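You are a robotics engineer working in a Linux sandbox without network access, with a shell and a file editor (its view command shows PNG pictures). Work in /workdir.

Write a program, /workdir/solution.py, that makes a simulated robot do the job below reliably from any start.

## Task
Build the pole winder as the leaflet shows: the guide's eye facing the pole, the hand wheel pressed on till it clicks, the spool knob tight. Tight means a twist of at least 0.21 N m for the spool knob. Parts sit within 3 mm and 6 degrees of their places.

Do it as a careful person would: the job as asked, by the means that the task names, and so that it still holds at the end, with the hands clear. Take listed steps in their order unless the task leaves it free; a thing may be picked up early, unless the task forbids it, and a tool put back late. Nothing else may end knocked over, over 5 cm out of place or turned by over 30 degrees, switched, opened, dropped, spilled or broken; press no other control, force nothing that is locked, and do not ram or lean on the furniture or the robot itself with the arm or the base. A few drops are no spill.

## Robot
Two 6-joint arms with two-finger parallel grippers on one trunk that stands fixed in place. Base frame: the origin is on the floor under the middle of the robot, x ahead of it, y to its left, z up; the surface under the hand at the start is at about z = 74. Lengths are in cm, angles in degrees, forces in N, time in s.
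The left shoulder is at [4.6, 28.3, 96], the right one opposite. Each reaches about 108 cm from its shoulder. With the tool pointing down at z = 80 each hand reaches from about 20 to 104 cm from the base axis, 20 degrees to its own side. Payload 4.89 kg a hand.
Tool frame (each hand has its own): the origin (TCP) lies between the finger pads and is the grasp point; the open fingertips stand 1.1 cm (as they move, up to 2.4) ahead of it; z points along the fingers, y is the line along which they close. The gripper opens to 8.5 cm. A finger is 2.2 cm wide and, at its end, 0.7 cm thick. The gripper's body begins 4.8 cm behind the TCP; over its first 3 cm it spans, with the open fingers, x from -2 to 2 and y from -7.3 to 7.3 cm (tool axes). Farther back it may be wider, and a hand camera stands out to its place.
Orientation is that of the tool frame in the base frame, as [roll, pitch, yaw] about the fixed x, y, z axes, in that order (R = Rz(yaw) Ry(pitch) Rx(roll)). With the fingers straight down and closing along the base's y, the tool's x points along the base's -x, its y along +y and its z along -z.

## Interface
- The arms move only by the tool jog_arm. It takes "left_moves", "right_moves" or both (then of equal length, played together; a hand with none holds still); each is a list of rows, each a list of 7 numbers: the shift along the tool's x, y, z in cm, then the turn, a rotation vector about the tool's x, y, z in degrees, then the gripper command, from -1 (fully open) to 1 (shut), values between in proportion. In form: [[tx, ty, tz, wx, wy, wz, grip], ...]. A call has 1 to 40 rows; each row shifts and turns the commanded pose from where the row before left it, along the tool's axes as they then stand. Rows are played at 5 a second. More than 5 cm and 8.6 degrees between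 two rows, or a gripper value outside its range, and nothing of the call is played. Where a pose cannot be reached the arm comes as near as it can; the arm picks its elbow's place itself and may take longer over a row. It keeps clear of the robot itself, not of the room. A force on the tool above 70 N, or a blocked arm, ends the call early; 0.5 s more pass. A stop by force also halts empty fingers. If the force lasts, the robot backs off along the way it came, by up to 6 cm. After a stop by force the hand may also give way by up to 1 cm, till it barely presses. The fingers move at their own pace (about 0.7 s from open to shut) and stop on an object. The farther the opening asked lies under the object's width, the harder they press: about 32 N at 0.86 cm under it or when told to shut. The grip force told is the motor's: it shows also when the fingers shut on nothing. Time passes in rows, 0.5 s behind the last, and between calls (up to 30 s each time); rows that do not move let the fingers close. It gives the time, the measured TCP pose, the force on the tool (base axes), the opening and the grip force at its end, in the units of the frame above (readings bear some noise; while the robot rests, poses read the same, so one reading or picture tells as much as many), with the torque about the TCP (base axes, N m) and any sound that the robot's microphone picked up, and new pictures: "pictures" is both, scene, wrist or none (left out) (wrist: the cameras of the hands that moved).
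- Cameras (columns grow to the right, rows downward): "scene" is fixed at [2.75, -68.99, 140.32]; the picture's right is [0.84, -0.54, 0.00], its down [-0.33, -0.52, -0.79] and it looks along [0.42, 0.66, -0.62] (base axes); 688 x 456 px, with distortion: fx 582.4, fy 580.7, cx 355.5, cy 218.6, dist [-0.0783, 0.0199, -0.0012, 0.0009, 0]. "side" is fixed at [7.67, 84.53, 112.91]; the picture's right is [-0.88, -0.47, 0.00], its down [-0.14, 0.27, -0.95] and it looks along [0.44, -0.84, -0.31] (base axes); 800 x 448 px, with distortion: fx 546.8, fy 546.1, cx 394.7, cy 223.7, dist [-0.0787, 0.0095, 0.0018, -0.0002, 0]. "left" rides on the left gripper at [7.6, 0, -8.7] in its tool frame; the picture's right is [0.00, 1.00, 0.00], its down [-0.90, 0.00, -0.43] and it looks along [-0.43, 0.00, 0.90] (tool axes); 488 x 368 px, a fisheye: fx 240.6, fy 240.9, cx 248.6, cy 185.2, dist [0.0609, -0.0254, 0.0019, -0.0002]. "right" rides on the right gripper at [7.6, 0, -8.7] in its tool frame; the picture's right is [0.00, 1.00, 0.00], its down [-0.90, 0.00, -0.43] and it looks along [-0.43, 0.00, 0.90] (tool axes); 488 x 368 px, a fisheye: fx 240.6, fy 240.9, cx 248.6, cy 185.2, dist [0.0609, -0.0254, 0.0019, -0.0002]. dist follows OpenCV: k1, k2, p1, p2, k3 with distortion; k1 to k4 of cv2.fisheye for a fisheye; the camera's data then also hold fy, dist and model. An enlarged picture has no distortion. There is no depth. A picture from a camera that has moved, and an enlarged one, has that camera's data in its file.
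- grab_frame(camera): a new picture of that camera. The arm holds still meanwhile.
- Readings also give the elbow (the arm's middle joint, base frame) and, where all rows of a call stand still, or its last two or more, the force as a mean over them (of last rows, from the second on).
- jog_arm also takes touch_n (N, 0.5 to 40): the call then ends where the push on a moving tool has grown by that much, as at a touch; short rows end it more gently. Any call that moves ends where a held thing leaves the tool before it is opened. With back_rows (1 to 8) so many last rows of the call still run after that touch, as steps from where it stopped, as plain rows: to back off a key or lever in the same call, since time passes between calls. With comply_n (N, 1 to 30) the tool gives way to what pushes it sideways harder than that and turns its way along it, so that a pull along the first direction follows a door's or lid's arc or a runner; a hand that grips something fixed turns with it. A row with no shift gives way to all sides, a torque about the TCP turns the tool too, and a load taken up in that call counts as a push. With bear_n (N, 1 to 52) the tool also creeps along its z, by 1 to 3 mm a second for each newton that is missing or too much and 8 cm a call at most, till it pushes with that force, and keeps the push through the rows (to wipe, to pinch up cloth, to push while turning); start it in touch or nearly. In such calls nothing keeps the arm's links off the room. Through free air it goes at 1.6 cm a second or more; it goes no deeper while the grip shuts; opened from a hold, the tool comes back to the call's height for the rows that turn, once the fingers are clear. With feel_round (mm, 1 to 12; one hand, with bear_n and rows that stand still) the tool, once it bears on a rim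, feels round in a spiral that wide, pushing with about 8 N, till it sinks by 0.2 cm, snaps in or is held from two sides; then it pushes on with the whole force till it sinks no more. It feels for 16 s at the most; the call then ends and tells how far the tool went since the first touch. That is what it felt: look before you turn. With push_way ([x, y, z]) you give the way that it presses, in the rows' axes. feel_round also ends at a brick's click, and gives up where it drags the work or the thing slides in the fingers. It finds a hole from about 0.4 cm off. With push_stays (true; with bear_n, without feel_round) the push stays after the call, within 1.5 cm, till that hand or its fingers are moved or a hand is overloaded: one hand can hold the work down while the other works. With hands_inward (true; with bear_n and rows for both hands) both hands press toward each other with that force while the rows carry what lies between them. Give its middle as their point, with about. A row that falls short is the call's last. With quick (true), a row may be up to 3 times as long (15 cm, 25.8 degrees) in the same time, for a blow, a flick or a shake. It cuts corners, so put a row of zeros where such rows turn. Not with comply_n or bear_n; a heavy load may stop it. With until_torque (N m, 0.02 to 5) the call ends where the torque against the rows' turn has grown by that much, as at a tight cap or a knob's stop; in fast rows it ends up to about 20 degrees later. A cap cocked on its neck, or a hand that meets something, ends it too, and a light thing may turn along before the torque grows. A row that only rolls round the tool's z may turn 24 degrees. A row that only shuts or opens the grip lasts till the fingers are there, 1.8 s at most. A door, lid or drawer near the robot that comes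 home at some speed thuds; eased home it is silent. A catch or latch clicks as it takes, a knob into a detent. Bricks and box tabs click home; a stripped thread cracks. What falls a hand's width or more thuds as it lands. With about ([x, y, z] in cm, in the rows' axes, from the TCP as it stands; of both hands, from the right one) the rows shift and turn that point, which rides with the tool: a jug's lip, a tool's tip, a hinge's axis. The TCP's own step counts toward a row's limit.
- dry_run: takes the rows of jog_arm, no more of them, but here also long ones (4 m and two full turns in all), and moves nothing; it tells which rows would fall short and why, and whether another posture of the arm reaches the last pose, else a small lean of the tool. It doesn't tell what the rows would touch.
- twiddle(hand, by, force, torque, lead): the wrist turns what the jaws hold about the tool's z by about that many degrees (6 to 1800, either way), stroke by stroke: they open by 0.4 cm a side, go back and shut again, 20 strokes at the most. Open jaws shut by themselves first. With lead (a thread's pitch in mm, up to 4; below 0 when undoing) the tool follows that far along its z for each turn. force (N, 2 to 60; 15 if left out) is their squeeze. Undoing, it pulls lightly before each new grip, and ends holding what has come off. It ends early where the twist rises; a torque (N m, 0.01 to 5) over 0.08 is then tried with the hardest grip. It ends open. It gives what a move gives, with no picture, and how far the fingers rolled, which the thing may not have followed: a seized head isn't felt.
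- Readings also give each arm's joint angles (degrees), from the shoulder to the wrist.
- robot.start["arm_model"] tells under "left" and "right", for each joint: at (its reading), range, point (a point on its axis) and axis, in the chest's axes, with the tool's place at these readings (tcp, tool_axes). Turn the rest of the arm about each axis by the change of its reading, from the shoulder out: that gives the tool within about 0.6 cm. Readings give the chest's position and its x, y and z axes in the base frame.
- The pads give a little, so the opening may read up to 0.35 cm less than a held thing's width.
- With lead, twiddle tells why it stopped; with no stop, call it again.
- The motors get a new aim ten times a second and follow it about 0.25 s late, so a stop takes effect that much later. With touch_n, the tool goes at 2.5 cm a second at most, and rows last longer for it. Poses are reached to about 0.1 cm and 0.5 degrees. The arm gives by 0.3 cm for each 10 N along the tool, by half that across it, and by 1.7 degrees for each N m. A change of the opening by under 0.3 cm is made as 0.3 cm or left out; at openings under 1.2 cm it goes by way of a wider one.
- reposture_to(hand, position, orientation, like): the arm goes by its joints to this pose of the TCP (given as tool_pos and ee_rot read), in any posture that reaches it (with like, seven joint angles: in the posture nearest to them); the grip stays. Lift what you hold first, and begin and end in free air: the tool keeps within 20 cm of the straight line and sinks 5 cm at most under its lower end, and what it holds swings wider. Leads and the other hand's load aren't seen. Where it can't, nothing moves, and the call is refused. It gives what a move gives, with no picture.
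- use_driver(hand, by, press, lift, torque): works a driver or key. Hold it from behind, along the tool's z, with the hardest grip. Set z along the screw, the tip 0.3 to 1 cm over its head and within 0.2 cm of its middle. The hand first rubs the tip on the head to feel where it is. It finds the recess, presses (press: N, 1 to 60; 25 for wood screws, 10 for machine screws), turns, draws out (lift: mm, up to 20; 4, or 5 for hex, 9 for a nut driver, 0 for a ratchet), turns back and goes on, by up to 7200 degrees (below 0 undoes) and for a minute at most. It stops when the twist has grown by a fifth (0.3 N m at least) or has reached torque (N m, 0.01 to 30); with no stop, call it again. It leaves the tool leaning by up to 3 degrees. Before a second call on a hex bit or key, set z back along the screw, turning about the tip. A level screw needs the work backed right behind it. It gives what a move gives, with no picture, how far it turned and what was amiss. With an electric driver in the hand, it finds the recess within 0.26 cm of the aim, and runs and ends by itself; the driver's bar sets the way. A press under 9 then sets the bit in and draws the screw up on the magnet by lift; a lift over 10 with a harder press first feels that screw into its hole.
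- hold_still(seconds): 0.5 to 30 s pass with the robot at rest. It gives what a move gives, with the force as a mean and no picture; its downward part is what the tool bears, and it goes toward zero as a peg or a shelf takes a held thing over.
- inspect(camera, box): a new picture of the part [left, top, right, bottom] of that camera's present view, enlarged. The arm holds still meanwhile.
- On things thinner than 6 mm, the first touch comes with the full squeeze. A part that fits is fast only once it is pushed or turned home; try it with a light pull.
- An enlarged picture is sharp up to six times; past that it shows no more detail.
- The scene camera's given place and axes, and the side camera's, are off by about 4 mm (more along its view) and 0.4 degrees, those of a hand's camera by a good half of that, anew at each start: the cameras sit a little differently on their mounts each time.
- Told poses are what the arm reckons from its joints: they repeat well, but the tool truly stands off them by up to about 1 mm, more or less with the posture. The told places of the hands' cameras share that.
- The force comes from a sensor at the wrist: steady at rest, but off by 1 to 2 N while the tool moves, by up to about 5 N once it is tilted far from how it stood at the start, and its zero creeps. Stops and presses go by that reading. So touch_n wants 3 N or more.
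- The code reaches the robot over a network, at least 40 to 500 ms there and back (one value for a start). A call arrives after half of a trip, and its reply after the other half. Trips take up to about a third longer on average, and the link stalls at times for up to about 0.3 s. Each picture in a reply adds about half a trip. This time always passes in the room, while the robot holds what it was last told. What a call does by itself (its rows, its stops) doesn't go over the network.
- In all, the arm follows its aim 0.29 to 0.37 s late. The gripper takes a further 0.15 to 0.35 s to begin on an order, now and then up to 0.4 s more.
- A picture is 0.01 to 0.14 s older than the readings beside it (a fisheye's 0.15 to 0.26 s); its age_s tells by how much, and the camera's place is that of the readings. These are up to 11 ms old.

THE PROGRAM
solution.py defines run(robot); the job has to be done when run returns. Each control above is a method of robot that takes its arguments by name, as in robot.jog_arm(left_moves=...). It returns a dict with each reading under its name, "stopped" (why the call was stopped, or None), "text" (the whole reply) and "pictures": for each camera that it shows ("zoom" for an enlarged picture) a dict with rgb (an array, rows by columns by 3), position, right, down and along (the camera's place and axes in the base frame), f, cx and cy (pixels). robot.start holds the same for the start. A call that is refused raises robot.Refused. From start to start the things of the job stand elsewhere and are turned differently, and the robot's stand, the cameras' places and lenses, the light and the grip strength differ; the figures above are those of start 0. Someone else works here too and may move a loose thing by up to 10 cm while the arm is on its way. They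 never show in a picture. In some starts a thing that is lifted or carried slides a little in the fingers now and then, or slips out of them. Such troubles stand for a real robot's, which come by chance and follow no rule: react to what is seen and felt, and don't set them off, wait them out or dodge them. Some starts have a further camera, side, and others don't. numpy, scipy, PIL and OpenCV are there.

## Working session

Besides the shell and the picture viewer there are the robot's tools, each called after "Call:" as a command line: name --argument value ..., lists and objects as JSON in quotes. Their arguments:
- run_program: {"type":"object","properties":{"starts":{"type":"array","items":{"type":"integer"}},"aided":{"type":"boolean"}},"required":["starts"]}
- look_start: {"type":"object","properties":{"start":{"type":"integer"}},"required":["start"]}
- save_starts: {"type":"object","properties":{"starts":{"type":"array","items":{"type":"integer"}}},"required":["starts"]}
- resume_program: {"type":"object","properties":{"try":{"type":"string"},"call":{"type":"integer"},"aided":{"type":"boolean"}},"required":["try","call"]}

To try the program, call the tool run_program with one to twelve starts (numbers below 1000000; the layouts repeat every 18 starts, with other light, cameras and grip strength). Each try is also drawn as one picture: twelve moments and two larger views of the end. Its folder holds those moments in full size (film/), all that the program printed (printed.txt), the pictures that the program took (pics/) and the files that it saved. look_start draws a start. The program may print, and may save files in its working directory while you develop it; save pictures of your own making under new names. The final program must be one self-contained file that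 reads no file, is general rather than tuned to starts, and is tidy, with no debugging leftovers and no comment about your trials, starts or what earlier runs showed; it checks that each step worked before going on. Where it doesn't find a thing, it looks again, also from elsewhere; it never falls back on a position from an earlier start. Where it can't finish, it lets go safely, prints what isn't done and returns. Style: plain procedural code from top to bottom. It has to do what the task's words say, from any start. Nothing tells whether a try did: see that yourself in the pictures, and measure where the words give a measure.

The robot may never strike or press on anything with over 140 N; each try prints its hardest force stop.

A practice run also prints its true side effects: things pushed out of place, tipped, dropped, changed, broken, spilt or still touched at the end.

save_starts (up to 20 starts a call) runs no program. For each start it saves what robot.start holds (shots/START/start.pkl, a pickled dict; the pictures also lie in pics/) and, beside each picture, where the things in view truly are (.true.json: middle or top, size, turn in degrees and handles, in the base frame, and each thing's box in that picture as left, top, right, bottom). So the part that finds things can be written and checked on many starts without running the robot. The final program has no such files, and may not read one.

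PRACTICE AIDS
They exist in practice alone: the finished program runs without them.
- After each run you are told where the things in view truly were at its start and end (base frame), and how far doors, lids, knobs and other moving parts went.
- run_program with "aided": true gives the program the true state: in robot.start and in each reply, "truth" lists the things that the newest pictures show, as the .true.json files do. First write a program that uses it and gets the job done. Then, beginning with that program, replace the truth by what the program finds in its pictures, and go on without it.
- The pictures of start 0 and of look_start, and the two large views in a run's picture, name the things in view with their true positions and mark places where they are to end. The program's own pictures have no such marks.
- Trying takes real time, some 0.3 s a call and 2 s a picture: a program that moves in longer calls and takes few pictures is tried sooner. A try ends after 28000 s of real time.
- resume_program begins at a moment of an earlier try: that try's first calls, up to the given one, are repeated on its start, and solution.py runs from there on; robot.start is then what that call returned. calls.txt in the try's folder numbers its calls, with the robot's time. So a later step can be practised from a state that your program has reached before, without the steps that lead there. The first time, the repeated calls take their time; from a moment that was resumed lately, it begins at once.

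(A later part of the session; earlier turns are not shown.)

```bash
cd /workdir && cat src/j_job.py; cat /tmp/t3.py; cat dev/off.py; cat dev/t_plan.py
```

```text
# ---------------------------------------------------------------- the job

def place_of(name):
    """A part's place in the winder."""
    kind, number = kind_of(name), name[-1]
    if kind == "pole":
        first, second = (apply(inverse(things["base"]) @ things[f"bearing {k}"], SHAFT_SEAT * Z) for k in (1, 2))
        return dict(support="base", pose=pose((first + second) / 2, 90 * np.cross(Z, unit(second - first))), depth=3.0)
    support, at, mouth = {
        "upright": ("base", (UPRIGHT_AT if number == "2" else -UPRIGHT_AT, POLE_LINE, SOCKET_FLOOR), BASE_TOP),
        "pan": ("base", (0, POLE_LINE, BASE_TOP), RAILS[1]),
        "bearing": (f"upright {number}", (0, 0, NOTCH), PRONG_TOP),
        "keeper": (f"upright {number}", (0, 0, PRONG_TOP), 10.78),
        "wheel": ("pole", (0, 0, COLLAR), SHAFT_END),
        "pad": ("base", (*POST_AT, BASE_TOP), POST_TOP),
        "spool": ("base", (*POST_AT, 3.55), POST_TOP),
        "knob": ("base", (*POST_AT, 9.04), POST_TOP),
        "guide": ("base", (*GUIDE_AT, SOCKET_FLOOR), BASE_TOP)}[kind]
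    return dict(support=support, pose=pose(at), depth=mouth - at[2])


def find_again(name):
    """Looks for a part afresh: in its place, if it was last seen there, or else wherever it lies."""
    place = place_of(name)
    near = last_seen.get(name, middle_of("base"))
    if np.linalg.norm((near - aim(place)[:3, 3])[:2]) < 4:
        pics = two_looks(aim(place)[:3, 3], max(shape_named(name)["size"].max() / 2, 6), 30)
        pics += look_over(middle_of("base"), 17, 36)
        if sight_placed(name, place, pics):
            return True
    if not search(name, near):
        return False
    find_knocked(name)
    return True


def plan_for(name, odd=False):
    """Parks both hands and plans the next carry of a part; None if there is no way."""
    for hand in HANDS:
        park(hand)
    place = place_of(name)
    goal, way = aim(place, LET_FALL.get(name, 0)), way_out(place)
    hands = HANDS if name != "wheel" else ["left" if np.cross(goal[:3, 3], way)[2] > 0 else "right"]
    return plan_carry(name, goal, way, place["depth"], hands, odd)


def plan_after_looking(name):
    """Looks again at a part that seems out of reach, and at what is in the way, and plans with every grip."""
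    if "leaflet" not in things and apply(inverse(things["board"]), middle_of(name))[1] > 8:
        find_leaflet()
    last_seen[name] = middle_of(name)
    return plan_for(name, odd=True) or (plan_for(name, odd=True) if find_again(name) else None)


def bring(name, good_match):
    """Takes a part and puts it into its place or, on the way there, onto a spare one; False if there is no way."""
    if name == "pole":
        tell_pole_ends()
    plan = plan_for(name) or plan_after_looking(name)
    if plan and take(name, plan, good_match):
        place = on_board_at(plan["spare"]) if "spare" in plan else place_of(name)
        put(plan["hand"], dict(place, pose=place["pose"] @ plan["put"]))
        if plan["hand"] in held:
            put_aside(plan["hand"])
    return plan is not None


def state_of(name):
    """Whether a part is "home", "part way" in, "loose" or, if it isn't noted, "unseen"."""
    if name not in things:
        return "unseen"
    place = place_of(name)
    things[name] = nearest_likeness(name, things[name], aim(place))
    out, beside, turn = offset(name, place)
    if name in fastened and np.hypot(out, beside) < 1.2 and turn < 10:
        return "home"
    if name not in TO_FASTEN and np.hypot(out, beside) < 0.3 and turn < 5 and not is_askew(name, place):
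        return "home"
    return "part way" if -1 < out < place["depth"] and beside < 0.6 else "loose"


def fit_part(name):
    """Brings one part to its place in the winder, in several goes if need be; False if it can't."""
    for go in range(8):
        if name == "pan" and state_of(name) == "part way":
            slide_off_rail(name)
        if state_of(name) in ("unseen", "part way") and not find_again(name):
            return False
        if state_of(name) == "home":
            fitted.append(name)
            if name == "pole":
                things[name] = aim(place_of(name))      # its bearings tell its line better than its outline does
            return True
        is_stuck = name in fastened or name == "wheel" and state_of(name) == "part way"
        if is_stuck or go == 7 or not bring(name, (SURE, CONVINCING)[go % 2]):
            return False


def build():
    for hand in HANDS:
        move(hand, [shifted(tool(hand), max(110 - tool(hand)[2, 3], 0) * Z)], 4.0)
    for name in PARTS if survey() else ():
        if not fit_part(name):
            break


def finish():
    """Sets down what a hand still holds, and takes both hands clear."""
    for hand in list(held):
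        put_aside(hand)
    for hand in HANDS:
        if reading[hand + "_gripper_force"] > 1:
            let_go(hand, opening(hand))
        park(hand)


def run(robot):
    link["robot"] = robot
    reading.update(robot.start)
    for hand in HANDS:
        order[hand], mount[hand], skew[hand] = -1.0, np.eye(4), np.zeros(6)
    for stage in (build, finish):
        try:
            stage()
        except robot.Refused as refusal:
            print("The robot refused:", refusal)
    missing = [name for name in PARTS if name not in fitted]
    print("Not done: " + ", ".join(missing) if missing else "The pole winder is built.")
exec(open('dev/off.py').read())
import re
from collections import Counter
o=pickle.load(open('runs/042_start0/dry.pkl','rb'))
print(Counter(re.search(r'\(row \d+: ([^;]*)',t).group(1) for _,_,t in o if 'short' in t))
room = np.array([box(BLACK, (-20, 19), 62, (0, 82)), box(BLACK, (-20, 11), 12, (0, 170))])
hb=hand_balls(8.5)
for hand,js,t in o:
    if 'body' not in t:continue
    k=int(re.search(r'\(row (\d+)',t).group(1));B=balls_at('left',js[k:k+1],hb)[0]
    nb=len(B)-len(hb);T=arm_at('left',js[k:k+1])[0][0]
    def cl(sol,lo=0):
        d=distance(B[lo:,:3],np.array(sol))-B[lo:,3];return d.min(),lo+d.argmin()
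    def seg(a,b,lo):
        u=np.clip((B[lo:,:3]-a)@(b-a)/((b-a)@(b-a)),0,1);d=np.linalg.norm(B[lo:,:3]-a-u[:,None]*(b-a),axis=1)-B[lo:,3];return d.min(),lo+d.argmin()
    print(hand[0],T[:3,3].round(0),js[k].round(0),'room %.1f (%d)'%cl(room),'| post %.1f (%d)'%seg(np.array([6,42,80.]),SHOULDER,13),'| housing %.1f (%d)'%seg(SHOULDER,B[0,:3],13),'| upper %.1f (%d)'%seg(B[0,:3],B[5,:3],15))
print(nb)
import glob,pickle,time,sys
exec(''.join(open(f).read() for f in sorted(glob.glob('/workdir/src/*.py'))))
skew.update({h:np.zeros(6) for h in HANDS})
np.set_printoptions(precision=2,suppress=True,linewidth=200)
def restore(f):
    st,*x=pickle.load(open(f,'rb'))
    things.clear();things.update(st['things']);fitted[:]=st['fitted'];held.clear();held.update(st['held']);mount.update(st['mount']);skew.update(st.get('skew',{h:np.zeros(6) for h in HANDS}));level.update(st['level']);order.update(st['order']);reading.update(st['reading']);last_seen.clear();last_seen.update(st.get('last_seen',{}));fastened[:]=st.get('fastened',[]);return x
def d6(A,B):
    D=inverse(A)@B;return np.r_[D[:3,3],turn_of(D)]
def overlay(p,items):
    im=np.ascontiguousarray(p['rgb'][...,::-1]).copy()
    for (sh,T,oth),col in zip(items,[(0,255,0),(255,0,255),(0,255,255)]*9):
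        pts,_=seen_edges(sh,T,p,oth)
        if len(pts):
            for u in project(p,apply(T,pts)):cv2.circle(im,(int(u[0]*8),int(u[1]*8)),7,col,-1,cv2.LINE_AA,3)
    return im
def show(ims,cols=4,size=380):
    ims=[cv2.resize(i,(size,size),interpolation=cv2.INTER_AREA) for i in ims];ims+=[ims[0]*0]*(-len(ims)%cols)
    cv2.imwrite('/tmp/m.png',np.vstack([np.hstack(ims[k:k+cols]) for k in range(0,len(ims),cols)]))
import time,sys
for f in 'src/a_head src/b_shapes src/c_fit src/d_arm src/e_move src/f_world src/g_plan src/h_look src/i_hands src/j_job dev/data dev/layouts'.split(): exec(open(f'{f}.py').read().split('\ndef run(')[0])
np.set_printoptions(precision=1,suppress=True,linewidth=200)
def settool(h,T,w=8.5):
    reading[h+'_tool_pos']=T[:3,3];reading[h+'_ee_rot']=Rotation.from_matrix(T[:3,:3]).as_euler('xyz',degrees=True);reading[h+'_width']=w
def parkall():
    for h in HANDS:settool(h,pose((44, side_of(h) * 43, 112), 180 * Y))
def load(s):
    things.clear();L=full_layout(s)
    for t in L:
        k=NAMES[t['name']]
        if k=='leaflet':continue
        T=true_pose(t)
        if k=='board':
            T[2,3]=74.9
            if T[:2,1]@T[:2,3]<0:T=T@pose(turn=180*Z)
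        if k in('pad','knob') and T[2,3]<74.75:
            B=[b for b in L if NAMES[b['name']]=='board'][0];a=pose(turn=B['yaw']*Z)[:3,0];a=a if a[1]<0 else -a
            T=pose(np.array(t['centre']),a*(25 if k=='pad' else 40))@pose(-SHAPES[k]['middle'])
        if k in('upright','bearing','keeper'):k+=' 2' if k+' 1' in things else ' 1'
        things[k]=T
if __name__=='__main__':
  for s in map(int,sys.argv[1:]):
    load(s);t0=time.time();out=f'{s}:'
    for name in PARTS:
        pl=place_of(name);G=aim(pl,LET_FALL.get(name,0));depth=pl['depth'];way=way_out(pl);parkall()
        hands=HANDS if name!='wheel' else ['left' if np.cross(G[:3,3],way)[2]>0 else 'right']
        for k in range(2):
            p=plan_carry(name,G,way,depth,hands)
            if not p:out+=f' {name[:3]} NONE!';break
            E=p.get('spare',G)
            tl=lambda T:angle(T[:3,2],-Z)
            out+=' %s%s %s%.1f'%(name[:3],'*' if 'spare' in p else '',p['hand'][0].upper(),p['cost'])
            a,b=tl(things[name]@p['take']@p['grip']),tl(E@p['put']@p['grip'])
            if a+b>1:out+='/%.0f,%.0f'%(a,b)
            if name=='wheel' and 'spare' not in p:
                settool(p['hand'],aim(pl,depth+STAND_OFF)@p['put']@p['grip'],5.5);things.pop(name)
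                c,_=access(other_hand(p['hand']),'pole',things['pole'],lift=0,retreat=RETREAT);out+=' steady %.1f'%c.min();parkall()
            things[name]=E
            if 'spare' not in p:break
        things[name]=aim(pl)
    print(out,'%.0fs'%(time.time()-t0),flush=True)
```

```bash
cd /workdir && export OMP_NUM_THREADS=1; python /tmp/t3.py 2>&1 | head -90; ls runs | tail -30; cat dev/hook.py
```

```text
Counter({"the arm would meet the robot's body": 70, 'the arm would meet the other arm': 5})
l [26. -7. 78.] [ 64.  42. 135. 218. 112.  83.] room -8.8 (14) | post 25.9 (13) | housing 26.0 (13) | upper 22.1 (15)
l [22. 44. 98.] [-23. -74. 153. 102. 113.  46.] room -1.7 (4) | post 9.1 (64) | housing 7.2 (20) | upper 7.2 (20)
r [28. 27. 95.] [-44. -38. 145.  69.  59. -29.] room -4.6 (5) | post 17.3 (20) | housing 8.0 (20) | upper 7.1 (20)
r [17. 17. 81.] [  56.    4.  144.  130.  111. -130.] room -3.8 (46) | post 21.1 (13) | housing 20.2 (13) | upper 25.5 (39)
l [ 24.  39. 101.] [-61. -51. 136.  63.  81. -60.] room -12.2 (5) | post 15.1 (20) | housing 7.6 (31) | upper 7.4 (31)
l [18. 38. 88.] [ -30.  -11.  145.   84.   98. -119.] room 2.0 (53) | post 8.7 (31) | housing 6.7 (38) | upper 8.5 (38)
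l [15. 28. 83.] [ 28.   3. 142.  97. 102.  26.] room -2.2 (23) | post 12.6 (53) | housing 13.3 (20) | upper 13.3 (20)
r [24. 37. 94.] [-39. -26. 139.  75.  87.  31.] room 1.1 (5) | post 13.0 (64) | housing 7.7 (53) | upper 8.1 (53)
l [20. -4. 81.] [ 66.  32. 100.  99. 108.   1.] room -3.4 (23) | post 44.2 (20) | housing 43.4 (20) | upper 37.8 (20)
r [26. 42. 93.] [-46. -43. 145.  90.  87.  90.] room -7.0 (5) | post 15.1 (60) | housing 8.0 (60) | upper 8.0 (60)
r [21. 13. 80.] [ 54.  10. 138. 133. 110. -60.] room -4.4 (14) | post 25.1 (13) | housing 24.3 (13) | upper 28.6 (43)
r [15. 52. 92.] [-83. -29. 143.  83. 103.  93.] room 3.4 (5) | post 9.7 (45) | housing 7.0 (64) | upper 8.0 (64)
l [ 25.  49. 106.] [-69. -54. 131.  77.  85.  21.] room -10.8 (5) | post 18.0 (53) | housing 13.8 (53) | upper 13.9 (53)
l [27. 43. 93.] [-73. -39. 146.  75.  73. -58.] room -6.1 (5) | post 11.4 (20) | housing 6.5 (20) | upper 7.1 (20)
l [21. -4. 80.] [ 59.  32. 100. 100.  95.  -2.] room -3.1 (5) | post 44.7 (20) | housing 43.3 (20) | upper 37.8 (20)
r [25. 38. 98.] [-35. -63. 145.  88.  89.  62.] room -9.0 (5) | post 12.5 (60) | housing 7.3 (64) | upper 7.6 (64)
r [19. 51. 76.] [-35.  22. 146. 120. 123. 101.] room -3.2 (45) | post 11.8 (53) | housing 18.1 (60) | upper 20.3 (65)
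l [21. 25. 96.] [ -7. -64. 148.  89.  78. -33.] room 6.5 (4) | post 12.7 (20) | housing 7.2 (20) | upper 7.4 (20)
r [ 24.  29. 104.] [-37. -51. 132.  59.  71.  -5.] room -7.3 (5) | post 16.9 (64) | housing 8.0 (53) | upper 8.0 (53)
r [ 24.  48. 100.] [-58. -64. 143.  92.  93. -69.] room -16.1 (5) | post 15.4 (20) | housing 9.7 (42) | upper 9.7 (42)
r [27. 55. 93.] [ -16.  -11.  157.  147.  147. -131.] room 7.5 (0) | post 12.7 (13) | housing 11.3 (13) | upper 20.2 (16)
l [ 23.  48. 100.] [-72. -38. 133.  68.  87. -75.] room -5.7 (5) | post 16.9 (31) | housing 7.8 (31) | upper 7.8 (31)
r [21. 27. 78.] [ 40.  22. 135. 106. 118. 126.] room -3.1 (53) | post 17.0 (45) | housing 21.5 (60) | upper 22.7 (60)
r [23. 16. 79.] [ 61.  20. 136. 129. 131.  26.] room -7.7 (14) | post 24.9 (20) | housing 25.0 (13) | upper 26.2 (20)
r [20. 26. 97.] [-15. -21. 135.  65.  76. 157.] room 6.2 (5) | post 16.2 (38) | housing 8.3 (23) | upper 8.3 (23)
l [ 24.  32. 100.] [-44. -46. 136.  62.  74. 140.] room -7.9 (5) | post 16.6 (38) | housing 7.7 (23) | upper 7.7 (23)
l [25. 13. 78.] [ 65.  27. 143. 162. 139. -97.] room -8.4 (15) | post 21.7 (13) | housing 20.8 (14) | upper 27.8 (15)
r [18. 27. 94.] [ 11. -45. 145.  90.  91. -74.] room 7.5 (0) | post 14.7 (20) | housing 8.4 (42) | upper 8.4 (42)
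l [16. 37. 85.] [  9. -12. 150.  96. 114.  -8.] room 0.9 (23) | post 10.0 (31) | housing 8.2 (20) | upper 10.4 (20)
l [19. 42. 98.] [-37. -36. 136.  70. 102.  63.] room -2.6 (5) | post 9.3 (45) | housing 7.1 (53) | upper 9.9 (53)
l [ 21.  45. 113.] [-68. -54. 119.  58.  90. -80.] room -11.3 (5) | post 20.9 (31) | housing 16.3 (31) | upper 14.9 (31)
r [25. 54. 92.] [ -96.   -5.  138.   72.   74. -164.] room 5.2 (20) | post 15.8 (38) | housing 8.1 (23) | upper 8.1 (23)
l [29.  9. 79.] [ 62.  28. 136. 158. 139.  52.] room -8.0 (14) | post 26.3 (13) | housing 25.6 (13) | upper 31.2 (15)
l [29. -5. 87.] [  71.   29.  120.  151.  146. -118.] room -10.0 (14) | post 36.1 (13) | housing 35.5 (13) | upper 37.0 (15)
l [13. 28. 86.] [ 30. -32. 154. 104. 102. -57.] room 1.6 (45) | post 10.2 (20) | housing 8.7 (43) | upper 8.8 (43)
l [28. 45. 94.] [-78. -56. 148.  77.  72. 129.] room -10.0 (6) | post 15.9 (35) | housing 7.8 (57) | upper 7.8 (57)
r [22. 12. 78.] [ 65.  28. 125. 114. 130. -69.] room -6.8 (14) | post 28.9 (23) | housing 31.6 (42) | upper 33.6 (43)
l [15. 45. 97.] [  -3.  -39.  146.   75.  131. -119.] room 7.5 (0) | post 7.5 (23) | housing 7.5 (23) | upper 12.2 (57)
r [18. -2. 84.] [  74.   22.  115.  120.  120. -154.] room -11.4 (14) | post 38.8 (13) | housing 38.3 (14) | upper 40.2 (15)
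l [ 18.  36. 103.] [-21. -54. 133.  67.  99. 122.] room -1.3 (5) | post 13.5 (45) | housing 7.7 (45) | upper 7.9 (53)
r [ 24.  48. 101.] [-64. -55. 137.  80.  90.  34.] room -14.0 (5) | post 14.3 (64) | housing 10.5 (53) | upper 11.1 (53)
l [29.  5. 77.] [ 66.  37. 118. 123. 144.  86.] room -5.5 (14) | post 37.5 (13) | housing 36.9 (14) | upper 39.6 (15)
l [23. 42. 95.] [-51. -41. 141.  77.  90.  23.] room -7.0 (5) | post 11.6 (64) | housing 7.6 (53) | upper 8.7 (53)
l [ 18.  44. 114.] [-64. -54. 117.  56.  99.  33.] room -13.4 (5) | post 19.1 (53) | housing 18.1 (53) | upper 18.1 (31)
l [20. 36. 97.] [-16. -62. 145.  85.  99.  48.] room 1.8 (4) | post 9.6 (64) | housing 7.3 (64) | upper 9.6 (20)
l [ 27.  38. 103.] [ -60.  -30.  130.   53.   73. -144.] room -1.6 (5) | post 17.8 (42) | housing 8.6 (31) | upper 7.7 (31)
r [ 21.  31. 101.] [-16. -54. 137.  77.  86. -69.] room 1.6 (5) | post 16.2 (20) | housing 8.4 (31) | upper 8.4 (31)
l [20. 54. 99.] [-92. -62. 142.  82.  87. -50.] room -9.2 (6) | post 13.4 (20) | housing 8.3 (31) | upper 8.3 (31)
l [ 23.  37. 100.] [-33. -48. 136.  76.  90. -85.] room -5.2 (5) | post 15.1 (31) | housing 8.0 (31) | upper 8.1 (31)
l [19. 42. 95.] [-25. -45. 144.  83. 109. 120.] room -1.8 (5) | post 9.6 (45) | housing 6.9 (60) | upper 7.9 (64)
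l [21. 26. 79.] [  54.   13.  153.  142.  131. -134.] room -4.5 (15) | post 15.3 (13) | housing 14.1 (13) | upper 22.4 (17)
l [18. 32. 97.] [  5. -60. 144.  86.  99.  79.] room 7.5 (0) | post 10.7 (60) | housing 7.0 (64) | upper 8.1 (64)
l [ 18.  42. 104.] [-64. -49. 130.  57.  96. -43.] room -11.5 (5) | post 11.8 (53) | housing 7.9 (23) | upper 7.2 (31)
r [23. 42. 87.] [-40. -33. 151. 100.  97.  74.] room -1.7 (5) | post 11.3 (60) | housing 8.1 (64) | upper 8.8 (64)
l [16. 11. 82.] [ 30.   4. 141. 117.  68.  18.] room -2.6 (45) | post 22.7 (13) | housing 20.1 (20) | upper 20.1 (20)
r [ 26.  46. 101.] [ -63.  -56.  137.   79.   83. -119.] room -14.0 (5) | post 15.7 (42) | housing 9.0 (23) | upper 9.0 (23)
l [ 26.  48. 107.] [-58. -61. 134.  87.  89. -38.] room -15.3 (5) | post 19.4 (20) | housing 15.6 (31) | upper 15.6 (31)
r [ 19.  43. 103.] [-57. -48. 131.  61.  98. -18.] room -10.7 (5) | post 11.4 (53) | housing 8.0 (31) | upper 7.9 (31)
l [18. 21. 83.] [ 46.  -5. 146. 122. 108.  32.] room -2.2 (23) | post 19.4 (13) | housing 16.5 (20) | upper 16.5 (20)
l [21.  9. 78.] [ 61.  23. 125. 119. 116. -48.] room -4.2 (14) | post 31.4 (31) | housing 32.4 (13) | upper 34.2 (42)
r [ 23.  33. 104.] [-38. -64. 134.  69.  79.  11.] room -10.9 (5) | post 15.4 (64) | housing 8.5 (53) | upper 8.5 (53)
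l [24. 35. 83.] [-36. -30. 157. 107.  83. -67.] room -0.1 (5) | post 10.9 (20) | housing 8.2 (43) | upper 8.2 (43)
r [17. 53. 96.] [ -50.  -57.  152.  100.  118. -111.] room -12.5 (5) | post 8.6 (38) | housing 8.3 (38) | upper 13.1 (35)
r [21. -4. 79.] [  76.   37.  133.  191.  135. -129.] room -14.7 (15) | post 27.5 (13) | housing 27.0 (13) | upper 27.7 (15)
l [14. 23. 82.] [ 48.  -8. 150. 123. 107. 151.] room -2.1 (53) | post 16.7 (13) | housing 15.6 (13) | upper 18.4 (61)
r [ 16.  37. 107.] [-54. -43. 126.  42.  96.  34.] room -8.0 (5) | post 13.3 (45) | housing 8.3 (23) | upper 7.4 (31)
r [ 18.  51. 100.] [-57. -63. 145.  91. 110. 101.] room -15.9 (5) | post 11.2 (60) | housing 9.1 (60) | upper 10.5 (64)
r [ 19.  50. 112.] [-57. -67. 131.  85. 106. -68.] room -16.9 (5) | post 17.9 (31) | housing 16.2 (31) | upper 17.2 (23)
l [ 22.  40. 104.] [-65. -55. 131.  58.  86. -44.] room -13.7 (5) | post 14.2 (53) | housing 9.0 (31) | upper 8.2 (31)
r [16. -6. 99.] [ 84.   7. 123. 143. 137. 115.] room -13.0 (15) | post 34.1 (13) | housing 33.5 (14) | upper 36.8 (15)
18
032_start190
032_start191
032_start192
032_start193
033_start189
034_start174
035_start189
036_start189
037_start174
038_start171
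038_start175
038_start176
038_start178
038_start181
038_start68
039_start194
039_start195
039_start196
039_start197
039_start198
039_start199
039_start200
039_start201
039_start202
039_start203
039_start204
039_start205
040_start196
041_start0
042_start0

# ================= dev hook
import pickle as _pk, time as _time, os as _os, traceback as _tb
np.set_printoptions(precision=2,suppress=True,linewidth=200)
_D=dict(n=0,truth={},first={},depth=0,img=0)
_LOG=open('log.txt','w')
def log(*a):
    print('%3d %5.0f'%(_D['n'],reading.get('time',0)),*a,file=_LOG,flush=True)
_call=call
def call(control,**k):
    r=_call(control,**k);_D['n']+=1
    if r.get('truth'):_D['truth']=r['truth']
    if _D.get('sl') and _D['sl'][0] in held:
        h,g,w=_D['sl'];f=load(h);_D['tr'].append('%.2f:%.0f/%.0f'%((in_hand(h)-g)[:3,3]@w,f@w,np.linalg.norm(f-(f@w)*w)))
    if control!='inspect':
        h='left' if 'left_moves' in k or k.get('hand')=='left' else 'right'
        opt={a:b for a,b in k.items() if not a.endswith('_moves') and a not in('push_way','hand')}
        F=np.array(r[h+'_wrist_force'])
        extra=[x for x in r if not x.startswith(('left_','right_','chest','hardest press','stops so','stopped in')) and 'joints allow' not in x and x not in('time','stopped','text','pictures','truth')]
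        st=(r['stopped'] or '').split('; the commanded')[0].replace('the force on the tool changed by as much as was asked','touch').replace('stopped in row ','').replace(' (%s hand)'%h,'')
        if (st and not(st.endswith('touch') and k.get('touch_n')==8)) or extra or np.linalg.norm(F)>22 or 'bear_n' in k or control!='jog_arm':
            log('   .',h[0],control if control!='jog_arm' else '',*opt.values(),'F',F.round(0),'w',r[h+'_width'],st,{x[-24:]:r[x] for x in extra} or '')
    return r
def draw(tag,pics,items):
    for j,p in enumerate(pics):
        im=np.ascontiguousarray(p['rgb'][...,::-1]).copy()
        for (sh,T,oth),col in zip(items,[(0,255,0),(255,0,255),(0,255,255)]):
            pts,_=seen_edges(sh,T,p,oth)
            if len(pts):
                for u in project(p,apply(T,pts)):cv2.circle(im,(int(u[0]*8),int(u[1]*8)),7,col,-1,cv2.LINE_AA,3)
        _os.makedirs('dbg',exist_ok=True);cv2.imwrite('dbg/%03d_%s_%d.jpg'%(_D['n'],tag.replace(' ',''),j),im,[1,90])
def d6(A,B):
    D=inverse(A)@B;return np.r_[D[:3,3],turn_of(D)]
def lean(pics):return [{k:v for k,v in p.items() if k not in('slopes','soft','edges')} for p in pics]
def keep(tag,*x):
    _os.makedirs('dbg',exist_ok=True);_pk.dump((dict(things=dict(things),fitted=list(fitted),held={h:dict(v) for h,v in held.items()},mount=dict(mount),skew=dict(skew),level=dict(level),order=dict(order),last_seen=dict(last_seen),fastened=list(fastened),reading={k:v for k,v in reading.items() if k not in('pictures','truth')}),*x),open('dbg/%03d_%s.pkl'%(_D['n'],tag.replace(' ','')),'wb'))
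_picture=picture
def picture(hand,points):
    p=_picture(hand,points);_D['last']=p;return p
_candidates=candidates
def candidates(name,pics,middle,radius,fallen=False,guesses=()):
    t=_time.process_time();c=_candidates(name,pics,middle,radius,fallen,guesses)
    if c:
        m=apply(c[0][1],shape_named(name)['middle']);rival=[q for q,T in c if np.linalg.norm(apply(T,shape_named(name)['middle'])-m)>2]
        log('cand',name,'q %.2f/%.2f'%(c[0][0],rival[0] if rival else 0),m.round(1),'r',radius,'tilt %.0f'%angle(c[0][1][:3,2],Z),'fallen' if fallen else '','%.0fs'%(_time.process_time()-t))
    else:log('cand',name,'nothing')
    if not c or c[0][0]<CONVINCING or fallen:
        _D['img']+=1
        if _D['img']<16:keep('cand'+name,lean(pics),middle,radius,fallen)
    return c
_calibrate=calibrate
def calibrate(pics):
    q=_calibrate(pics);log('calibrate %.2f'%q,len(pics),level['board'].round(2),*[np.r_[d6(np.eye(4),mount[h]),skew[h]] for h in HANDS]);return q
_last_look=last_look
def last_look(hand,name):
    was=things[name];q=_last_look(hand,name);p=[_D['last']];sh=shape_named(name)
    log('  last_look q %.2f'%q,d6(was,things[name]));draw('look'+name,p,[(sh,things[name],others_than(name))]);return q
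_best_fit=best_fit
def best_fit(*a):
    T,q=_best_fit(*a);_D['q']=q;return T,q
_refit=refit
def refit(name,pics,spread,screens=(),starts=()):
    was=things[name];sh=shape_named(name);o=others_than(name)+list(screens)
    if not screens:keep('refit'+name,lean(pics))
    ok=_refit(name,pics,spread,screens,starts);d=d6(was,things[name])
    if not screens or _D['q']<.55 or abs(d[:3]).max()>.15 or abs(d[3:]).max()>.8:log('  refit',name,'' if ok else 'NO','q %.2f'%_D['q'],d)
    if not screens:draw('placed'+name,pics,[(sh,things[name],o)])
    return ok
_sight_held=sight_held
def sight_held(hand,pics,*a):
    was=held[hand]['seat'];name=held[hand]['name'];sh=shape_named(name)
    if not a:keep('sight'+name,hand,lean(pics))
    _sight_held(hand,pics,*a);D=held[hand]['seat']@inverse(was);support=place_of(name)['support']
    if a and held[hand]['seat'] is was:return
    log('  SLIP' if a else '  sight','q %.2f'%quality(sh,in_hand(hand),pics,others_than()),len(pics),'slip',np.r_[D[[0,1,2],3],turn_of(D)[1]],'w',opening(hand))
    draw('sight'+name,pics,[(sh,in_hand(hand),others_than()),(shape_named(support),things[support],others_than(support)+[(sh['solids'],in_hand(hand))])])
_slide_in=slide_in
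def slide_in(hand,goal,way,*a,**k):
    _D['sl']=(hand,goal,way);_D['tr']=[];ok=_slide_in(hand,goal,way,*a,**k);_D['sl']=None
    if len(_D['tr'])>3 or not ok:log('   trace',*_D['tr'][1:])
    log('  slide_in',ok,d6(goal,in_hand(hand)) if hand in held else '');return ok
_plan_carry=plan_carry
def plan_carry(name,*a,**k):
    t=_time.process_time();p=_plan_carry(name,*a,**k)
    if not p:keep("noplan"+name)
    log('PLAN',name,p and (p['hand'],'w',float(p['width']),'cost %.1f'%p['cost'],'tilt %.0f'%angle((things[name]@p['take']@p['grip'])[:3,2],-Z),'SPARE' if 'spare' in p else ''),'%.0fs'%(_time.process_time()-t));return p
_travel=travel
def travel(hand,goal):
    n=_D['n'];ok=_travel(hand,goal)
    if not ok:log('  travel failed' if n!=_D['n'] else '  no route',hand,goal[:3,3].round(0))
    return ok
_holds=holds
def holds(hand,width):
    ok=_holds(hand,width)
    if not ok:log('   NOT holding',opening(hand),reading[hand+'_gripper_force'])
    return ok
_close_on=close_on
def close_on(hand,grasp,width,*a,**k):
    ok=_close_on(hand,grasp,width,*a,**k)
    if not ok or not fitted:log('  close_on',ok,'w',opening(hand),reading[hand+'_gripper_force'])
    return ok
_tpe=tell_pole_ends
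def tell_pole_ends():
    was=things['pole'];global quality;_q=quality;qs=[]
    def quality(*a,**k):qs.append(_q(*a,**k));return qs[-1]
    _tpe();quality=_q;log('  pole ends',np.array(qs),'FLIPPED' if was[:3,2]@things['pole'][:3,2]<0 else '')
_search=search
def search(name,near):
    log('SEARCH',name,near.round(1));ok=_search(name,near)
    k=kind_of(name);tr=[(t['centre'],t['tilt']) for t in _D['truth'] if k in t['name']] if isinstance(_D['truth'],list) else ''
    log('  found' if ok else '  NOT found',middle_of(name).round(1) if ok else '','z axis',things[name][:3,2].round(2) if ok else '','true',*tr);return ok
_put_aside=put_aside
def put_aside(hand):
    log('PUT ASIDE');keep('aside',hand);return _put_aside(hand)
_steady=steady
def steady(hand,name):
    ok=_steady(hand,name)
    if not ok:log('STEADY failed');keep('steady',hand)
    return ok
_sor=slide_off_rail
def slide_off_rail(name):
    log('OFF RAIL');_sor(name)
_insert=insert
def insert(hand,place):
    n=held[hand]['name']
    if n in BIAS:
        log('BIAS',n);place=dict(place,pose=pose(BIAS.pop(n))@place['pose'])
    return _insert(hand,place)
_take=take
def take(name,plan,good):
    ok=_take(name,plan,good);h=plan['hand']
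    if 'rng' not in _D:
        _D['rng']=np.random.default_rng(int(abs(mount['left'][0,3])*1e7));_D['drop']=[n for n in PARTS if _D['rng'].random()<DROP];log('will drop',_D['drop']) if DROP else 0
    if ok and name in _D['drop']:
        _D['drop'].remove(name);r=_D['rng'];a=r.uniform(0,6.28);T=tool(h).copy();T[:3,:3]=pose(turn=r.uniform(5,25)*np.array([np.cos(a),np.sin(a),0]))[:3,:3]@T[:3,:3]
        move(h,[T]);set_opening(h,held[h]['width']+1);set_opening(h,0);log('DROPPED',name);return not has_lost(h)
    return ok
_fit_part=fit_part
def fit_part(name):
    if name in fitted:return True
    keep('step'+name)
    if name==STOP_AT:return False
    ok=_fit_part(name);log('DONE' if ok else 'FAILED',name,np.round(offset(name,place_of(name)),2) if name in things else '');return ok
_run=run
def run(robot):
    global build
    try:
        if RESUME:
            st=_pk.loads(__import__('base64').b64decode(RESUME));_D['n']=st['n']
            things.update(st['things']);fitted.extend(st['fitted']);held.update(st['held']);mount.update(st['mount']);skew.update(st.get('skew',{h:np.zeros(6) for h in HANDS}));level.update(st['level']);order.update(st['order']);last_seen.update(st.get('last_seen',{}));fastened.extend(st.get('fastened',[]))
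            link['robot']=robot;reading.update(st['reading']);call('hold_still',seconds=.5)
            robot.start.setdefault('pictures',{}).update(st['lens'])
            all(fit_part(n) for n in PARTS);finish()
        else:_run(robot)
        log('END',len(fitted))
    except Exception:
        log(_tb.format_exc());print(_tb.format_exc()[-600:])
```

```bash
cd /workdir && cat src/b_shapes.py | sed -n 1,165p
```

```text
# ---------------------------------------------------------------- the shapes of the parts
# A solid is a row: middle (3), half sizes (3), 1 for a rod along z or 0 for a box, colour.
# An edge point is a row: place (3), direction (3). A part's origin is the middle of its foot.

WALNUT, BEECH, WHITE, RED, STEEL, BLACK, GREEN, BLUE, BRASS, SLATE = range(10)

# For each colour, the ranges of log(red / green), log(blue / green) and log(brightness).
COLOURS = np.array([
    [(0.15, 0.45), (-0.38, -0.08), (3.4, 5.05)], [(0.12, 0.42), (-0.60, -0.18), (3.8, 5.6)],
    [(-0.03, 0.16), (-0.22, 0.02), (4.50, 5.7)], [(0.50, 1.50), (-0.30, 0.15), (3.0, 5.6)],
    [(-0.07, 0.17), (-0.20, 0.07), (3.50, 5.7)], [(-0.07, 0.15), (-0.14, 0.10), (2.3, 4.7)],
    [(-0.90, -0.3), (-0.70, -0.20), (3.0, 5.4)], [(-0.70, -0.05), (0.22, 1.00), (3.0, 5.4)],
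    [(0.10, 0.60), (-1.80, -0.52), (3.00, 5.6)], [(-0.10, 0.10), (-0.12, 0.10), (4.1, 5.3)]])


def box(colour, x, y, z):
    """A box; each side is a range, or a half size about zero."""
    spans = [(-side, side) if np.isscalar(side) else side for side in (x, y, z)]
    return [*np.mean(spans, axis=1), *np.ptp(spans, axis=1) / 2, 0, colour]


def rod(colour, radius, z, x=0, y=0):
    return [x, y, np.mean(z), radius, radius, np.ptp(z) / 2, 1, colour]


def line(a, b):
    a, b = np.array(a, float), np.array(b, float)
    length = np.linalg.norm(b - a)
    count = int(min(length / 0.27, 4 * length ** 0.5 + 2)) + 1
    share = (np.arange(count)[:, None] + 0.5) / count
    return np.hstack([a + share * (b - a), np.tile(unit(b - a), (count, 1))])


def ring(radius, z, x=0, y=0):
    a = np.linspace(0, 2 * np.pi, 4 * int(2.5 + 4 * radius), endpoint=False)
    return np.column_stack([x + radius * np.cos(a), y + radius * np.sin(a), z + 0 * a, -np.sin(a), np.cos(a), 0 * a])


def frame(x, y, z, half_x, half_y, corner=0.0):
    """A level rectangle, with its rounded corners left out."""
    along_x = [line((x - half_x + corner, y + s * half_y, z), (x + half_x - corner, y + s * half_y, z)) for s in SIDES]
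    along_y = [line((x + s * half_x, y - half_y + corner, z), (x + s * half_x, y + half_y - corner, z)) for s in SIDES]
    return np.vstack(along_x + along_y)


def distance(points, solids):
    """How far each point is from the nearest solid; below zero inside one."""
    off = points[:, None] - solids[:, :3]
    out = np.abs(off) - solids[:, 3:6]
    is_rod = solids[:, 6] > 0
    out[:, is_rod, 0] = np.linalg.norm(off[:, is_rod, :2], axis=2) - solids[is_rod, 3]
    out[:, is_rod, 1] = -1e3
    return (np.linalg.norm(np.maximum(out, 0), axis=2) + np.minimum(out.max(2), 0)).min(1)


def creases(solids):
    """The edge points of the solids taken as one body."""
    edges = []
    for *middle, hx, hy, hz, is_rod, _ in solids:
        if is_rod:
            rims = np.vstack([ring(hx, middle[2] + s * hz, *middle[:2]) for s in SIDES])
            edges.append(np.hstack([rims, np.cross(rims[:, 3:], Z)]))
            continue
        for k in range(3):
            u, v, w = np.roll(np.diag([hx, hy, hz]), k, axis=0)
            four = np.vstack([line(middle + i * v + j * w - u, middle + i * v + j * w + u) for i, j in CORNERS])
            edges.append(np.hstack([four, np.tile(unit(v), (len(four), 1))]))
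    edges = np.vstack(edges)
    first, second = edges[:, 6:], np.cross(edges[:, 3:6], edges[:, 6:])
    filled = sum(distance(edges[:, :3] + 0.03 * (i * first + j * second), solids) < 0 for i, j in CORNERS)
    edges = edges[filled % 2 == 1, :6]
    return edges[np.unique(np.round(edges[:, :3] / 0.2 + 0.13), axis=0, return_index=True)[1]]


def skin(solids):
    """Points spread over the solids' faces, each with its colour."""
    spots = []
    for *middle, hx, hy, hz, is_rod, colour in solids:
        half = np.array([hx, hy, hz])
        if is_rod:
            local = [ring(hx, z)[::3, :3] for z in np.linspace(-hz, hz, int(hz) + 3)[1:-1]]
            local += [ring(0.65 * hx, s * hz)[::3, :3] for s in SIDES]
        else:
            ticks = [np.linspace(-h, h, int(2 * h ** 0.5) + 3)[1:-1] for h in half]
            local = [np.stack(np.meshgrid(*ticks[:k], [s * half[k]], *ticks[k + 1:]), -1).reshape(-1, 3)
                     for k in range(3) for s in SIDES]
        points = np.vstack(local) + middle
        spots.append(np.column_stack([points, np.full(len(points), colour)]))
    spots = np.vstack(spots)
    return spots[distance(spots[:, :3], solids) > -0.01]


def shape_of(solids, marks=(), edges=None, wire=None, spin=180, usual=((0, 0, 0),), fallen=()):
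    """marks: further edges; wire: the middle line and radius of a bent wire; spin: the turn about z that leaves
    the shape as it was (0: any); usual, fallen: the turns in which it may rest."""
    solids = np.array(solids, float)
    low, high = (solids[:, :3] - solids[:, 3:6]).min(0), (solids[:, :3] + solids[:, 3:6]).max(0)
    return dict(solids=solids, edges=np.vstack([creases(solids) if edges is None else edges, *marks]),
                wire=wire, skin=skin(solids), middle=(low + high) / 2, size=high - low, spin=spin,
                usual=usual, fallen=fallen)


SIDES = (-1, 1)
CORNERS = [(i, j) for i in SIDES for j in SIDES]
FLAT, LEANING, ON_BACK, ON_SIDE, OVER = (0, 0, 0), (30, 0, 0), (0, 90, 0), (90, 0, 0), (180, 0, 0)

BOARD_THICK, LEAFLET_LEAN = 0.9, 63

# In the base's frame the pole runs along x, with the hand wheel toward +x.
BASE_TOP, SOCKET_FLOOR, POST_TOP, RAIL_HEIGHT = 2.5, 0.78, 9.9, 0.68
RAILS = (BASE_TOP, BASE_TOP + RAIL_HEIGHT)
POLE_LINE, UPRIGHT_AT = 3.6, 11.5
GUIDE_AT, POST_AT = (5.5, -4.6), (-5.5, -4.6)
NOTCH, PRONG_TOP, SHAFT_SEAT, COLLAR, SHAFT_END = 7.55, 9.83, 1.5, 13.6, 15.0

SHAPES = {
    "base": shape_of(
        [box(WALNUT, 14.5, 8, (0, BASE_TOP)), rod(STEEL, 0.39, (BASE_TOP, POST_TOP - 0.1), *POST_AT),
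         *[box(WALNUT, 3.95, (POLE_LINE + s * 2.92, POLE_LINE + s * 3.46), RAILS) for s in SIDES],
         *[box(WALNUT, (s * 8.62, s * 9.14), (POLE_LINE - 2, POLE_LINE + 2), RAILS) for s in SIDES]],
        [*[frame(s * UPRIGHT_AT, POLE_LINE, BASE_TOP, 1.29, 2.99) for s in SIDES],
         frame(*GUIDE_AT, BASE_TOP, 0.97, 0.97), ring(0.3, POST_TOP, *POST_AT)], spin=360),
    "upright": shape_of(
        [box(BEECH, 1.1, 2.8, (0, NOTCH)), *[box(BEECH, 1.1, (s * 1.27, s * 2.8), (NOTCH, PRONG_TOP)) for s in SIDES],
         *[rod(STEEL, 0.3, (PRONG_TOP, 10.67), 0, s * 2.05) for s in SIDES]],
        [ring(0.2, 10.77, 0, s * 2.05) for s in SIDES], fallen=(ON_BACK, ON_SIDE)),
    "pan": shape_of(
        [box(STEEL, 8.5, 2.8, (0, 0.1)), *[box(STEEL, 8.5, (s * 2.7, s * 2.8), (0, 2)) for s in SIDES],
         *[box(STEEL, (s * 8.4, s * 8.5), 2.8, (0, 2)) for s in SIDES]],
        edges=np.vstack([frame(0, 0, 2, 8.5, 2.8, 0.6), frame(0, 0, 0, 8.5, 2.8, 0.6)])),
    "bearing": shape_of(
        [box(WHITE, 1.47, 1.2, (0, 0.95)), *[box(WHITE, 1.16, (s * 0.54, s * 1.2), (0.95, 1.93)) for s in SIDES],
         *[box(WHITE, 1.16, (s * 0.75, s * 1.2), (1.93, 2.18)) for s in SIDES],
         *[box(WHITE, (i * 1.16, i * 1.47), (j * 0.76, j * 1.69), (0, 2.18)) for i, j in CORNERS]],
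        fallen=(ON_BACK, ON_SIDE, OVER)),
    "pole": shape_of(
        [rod(WHITE, 2.5, (-8.58, 8.58)), rod(STEEL, 2.38, (-9.76, 9.76)), rod(STEEL, 0.48, (9.76, SHAFT_END)),
         rod(STEEL, 0.48, (-13.48, -9.76)), rod(STEEL, 0.89, (13.22, COLLAR))], spin=0, usual=(ON_BACK,)),
    "collar": shape_of([rod(STEEL, 0.89, (13.22, COLLAR)), rod(STEEL, 0.48, (COLLAR, SHAFT_END))]),
    "keeper": shape_of(
        [box(RED, 1.1, 2.8, (0, 1.4))], [ring(0.46, z, 0, s * 2.05) for s in SIDES for z in (0, 1.4)],
        fallen=(ON_BACK, ON_SIDE)),
    "wheel": shape_of(
        [rod(BLACK, 2.78, (1.66, 2.7)), rod(BLACK, 1.22, (0, 1.66))], [ring(2.61, 2.88)],
        spin=0, fallen=(ON_BACK, OVER, (45, 0, 0), (160, 0, 0))),
    "pad": shape_of(
        [rod(GREEN, 2, (0, 0.97))], [ring(0.5, z) for z in (0, 0.97)],
        spin=0, usual=(FLAT, LEANING), fallen=(ON_BACK,)),
    "spool": shape_of(
        [rod(BEECH, 2.2, (0, 0.45)), rod(BLUE, 1.97, (0.45, 5.03)), rod(BEECH, 2.2, (5.03, 5.47))],
        [ring(0.57, z) for z in (0, 5.47)], spin=0, fallen=(ON_BACK,)),
    "knob": shape_of(
        [rod(BRASS, 1.57, (0.6, 1.7)), rod(BRASS, 0.9, (0, 0.6))], [ring(0.53, z) for z in (0, 1.7)],
        spin=0, usual=(FLAT, LEANING), fallen=(ON_BACK, OVER, (150, 0, 0))),
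    "guide": shape_of(
        [box(BEECH, 0.8, 0.8, (0, 6.95))],
        wire=(ring(0.7, 0)[:, [0, 2, 1, 3, 5, 4]] + [0, 0, 7.83, 0, 0, 0], 0.2), fallen=(ON_BACK, ON_SIDE)),
    "board": shape_of([box(SLATE, 43, 15, (-BOARD_THICK, 0))], edges=frame(0, 0, 0, 42.95, 14.95)),
    "leaflet": shape_of([box(WHITE, 21, 14.85, (-0.3, 0))], edges=frame(0, 0, 0, 21, 14.85)),
    "rest": shape_of(
        [box(BEECH, 7.5, 3.2, (0, 0.4)),
         *[box(BEECH, (i * 5.7, i * 6.8), (j * 1.5, j * 2.8), (0.4, 1.7)) for i, j in CORNERS]]),
}
```

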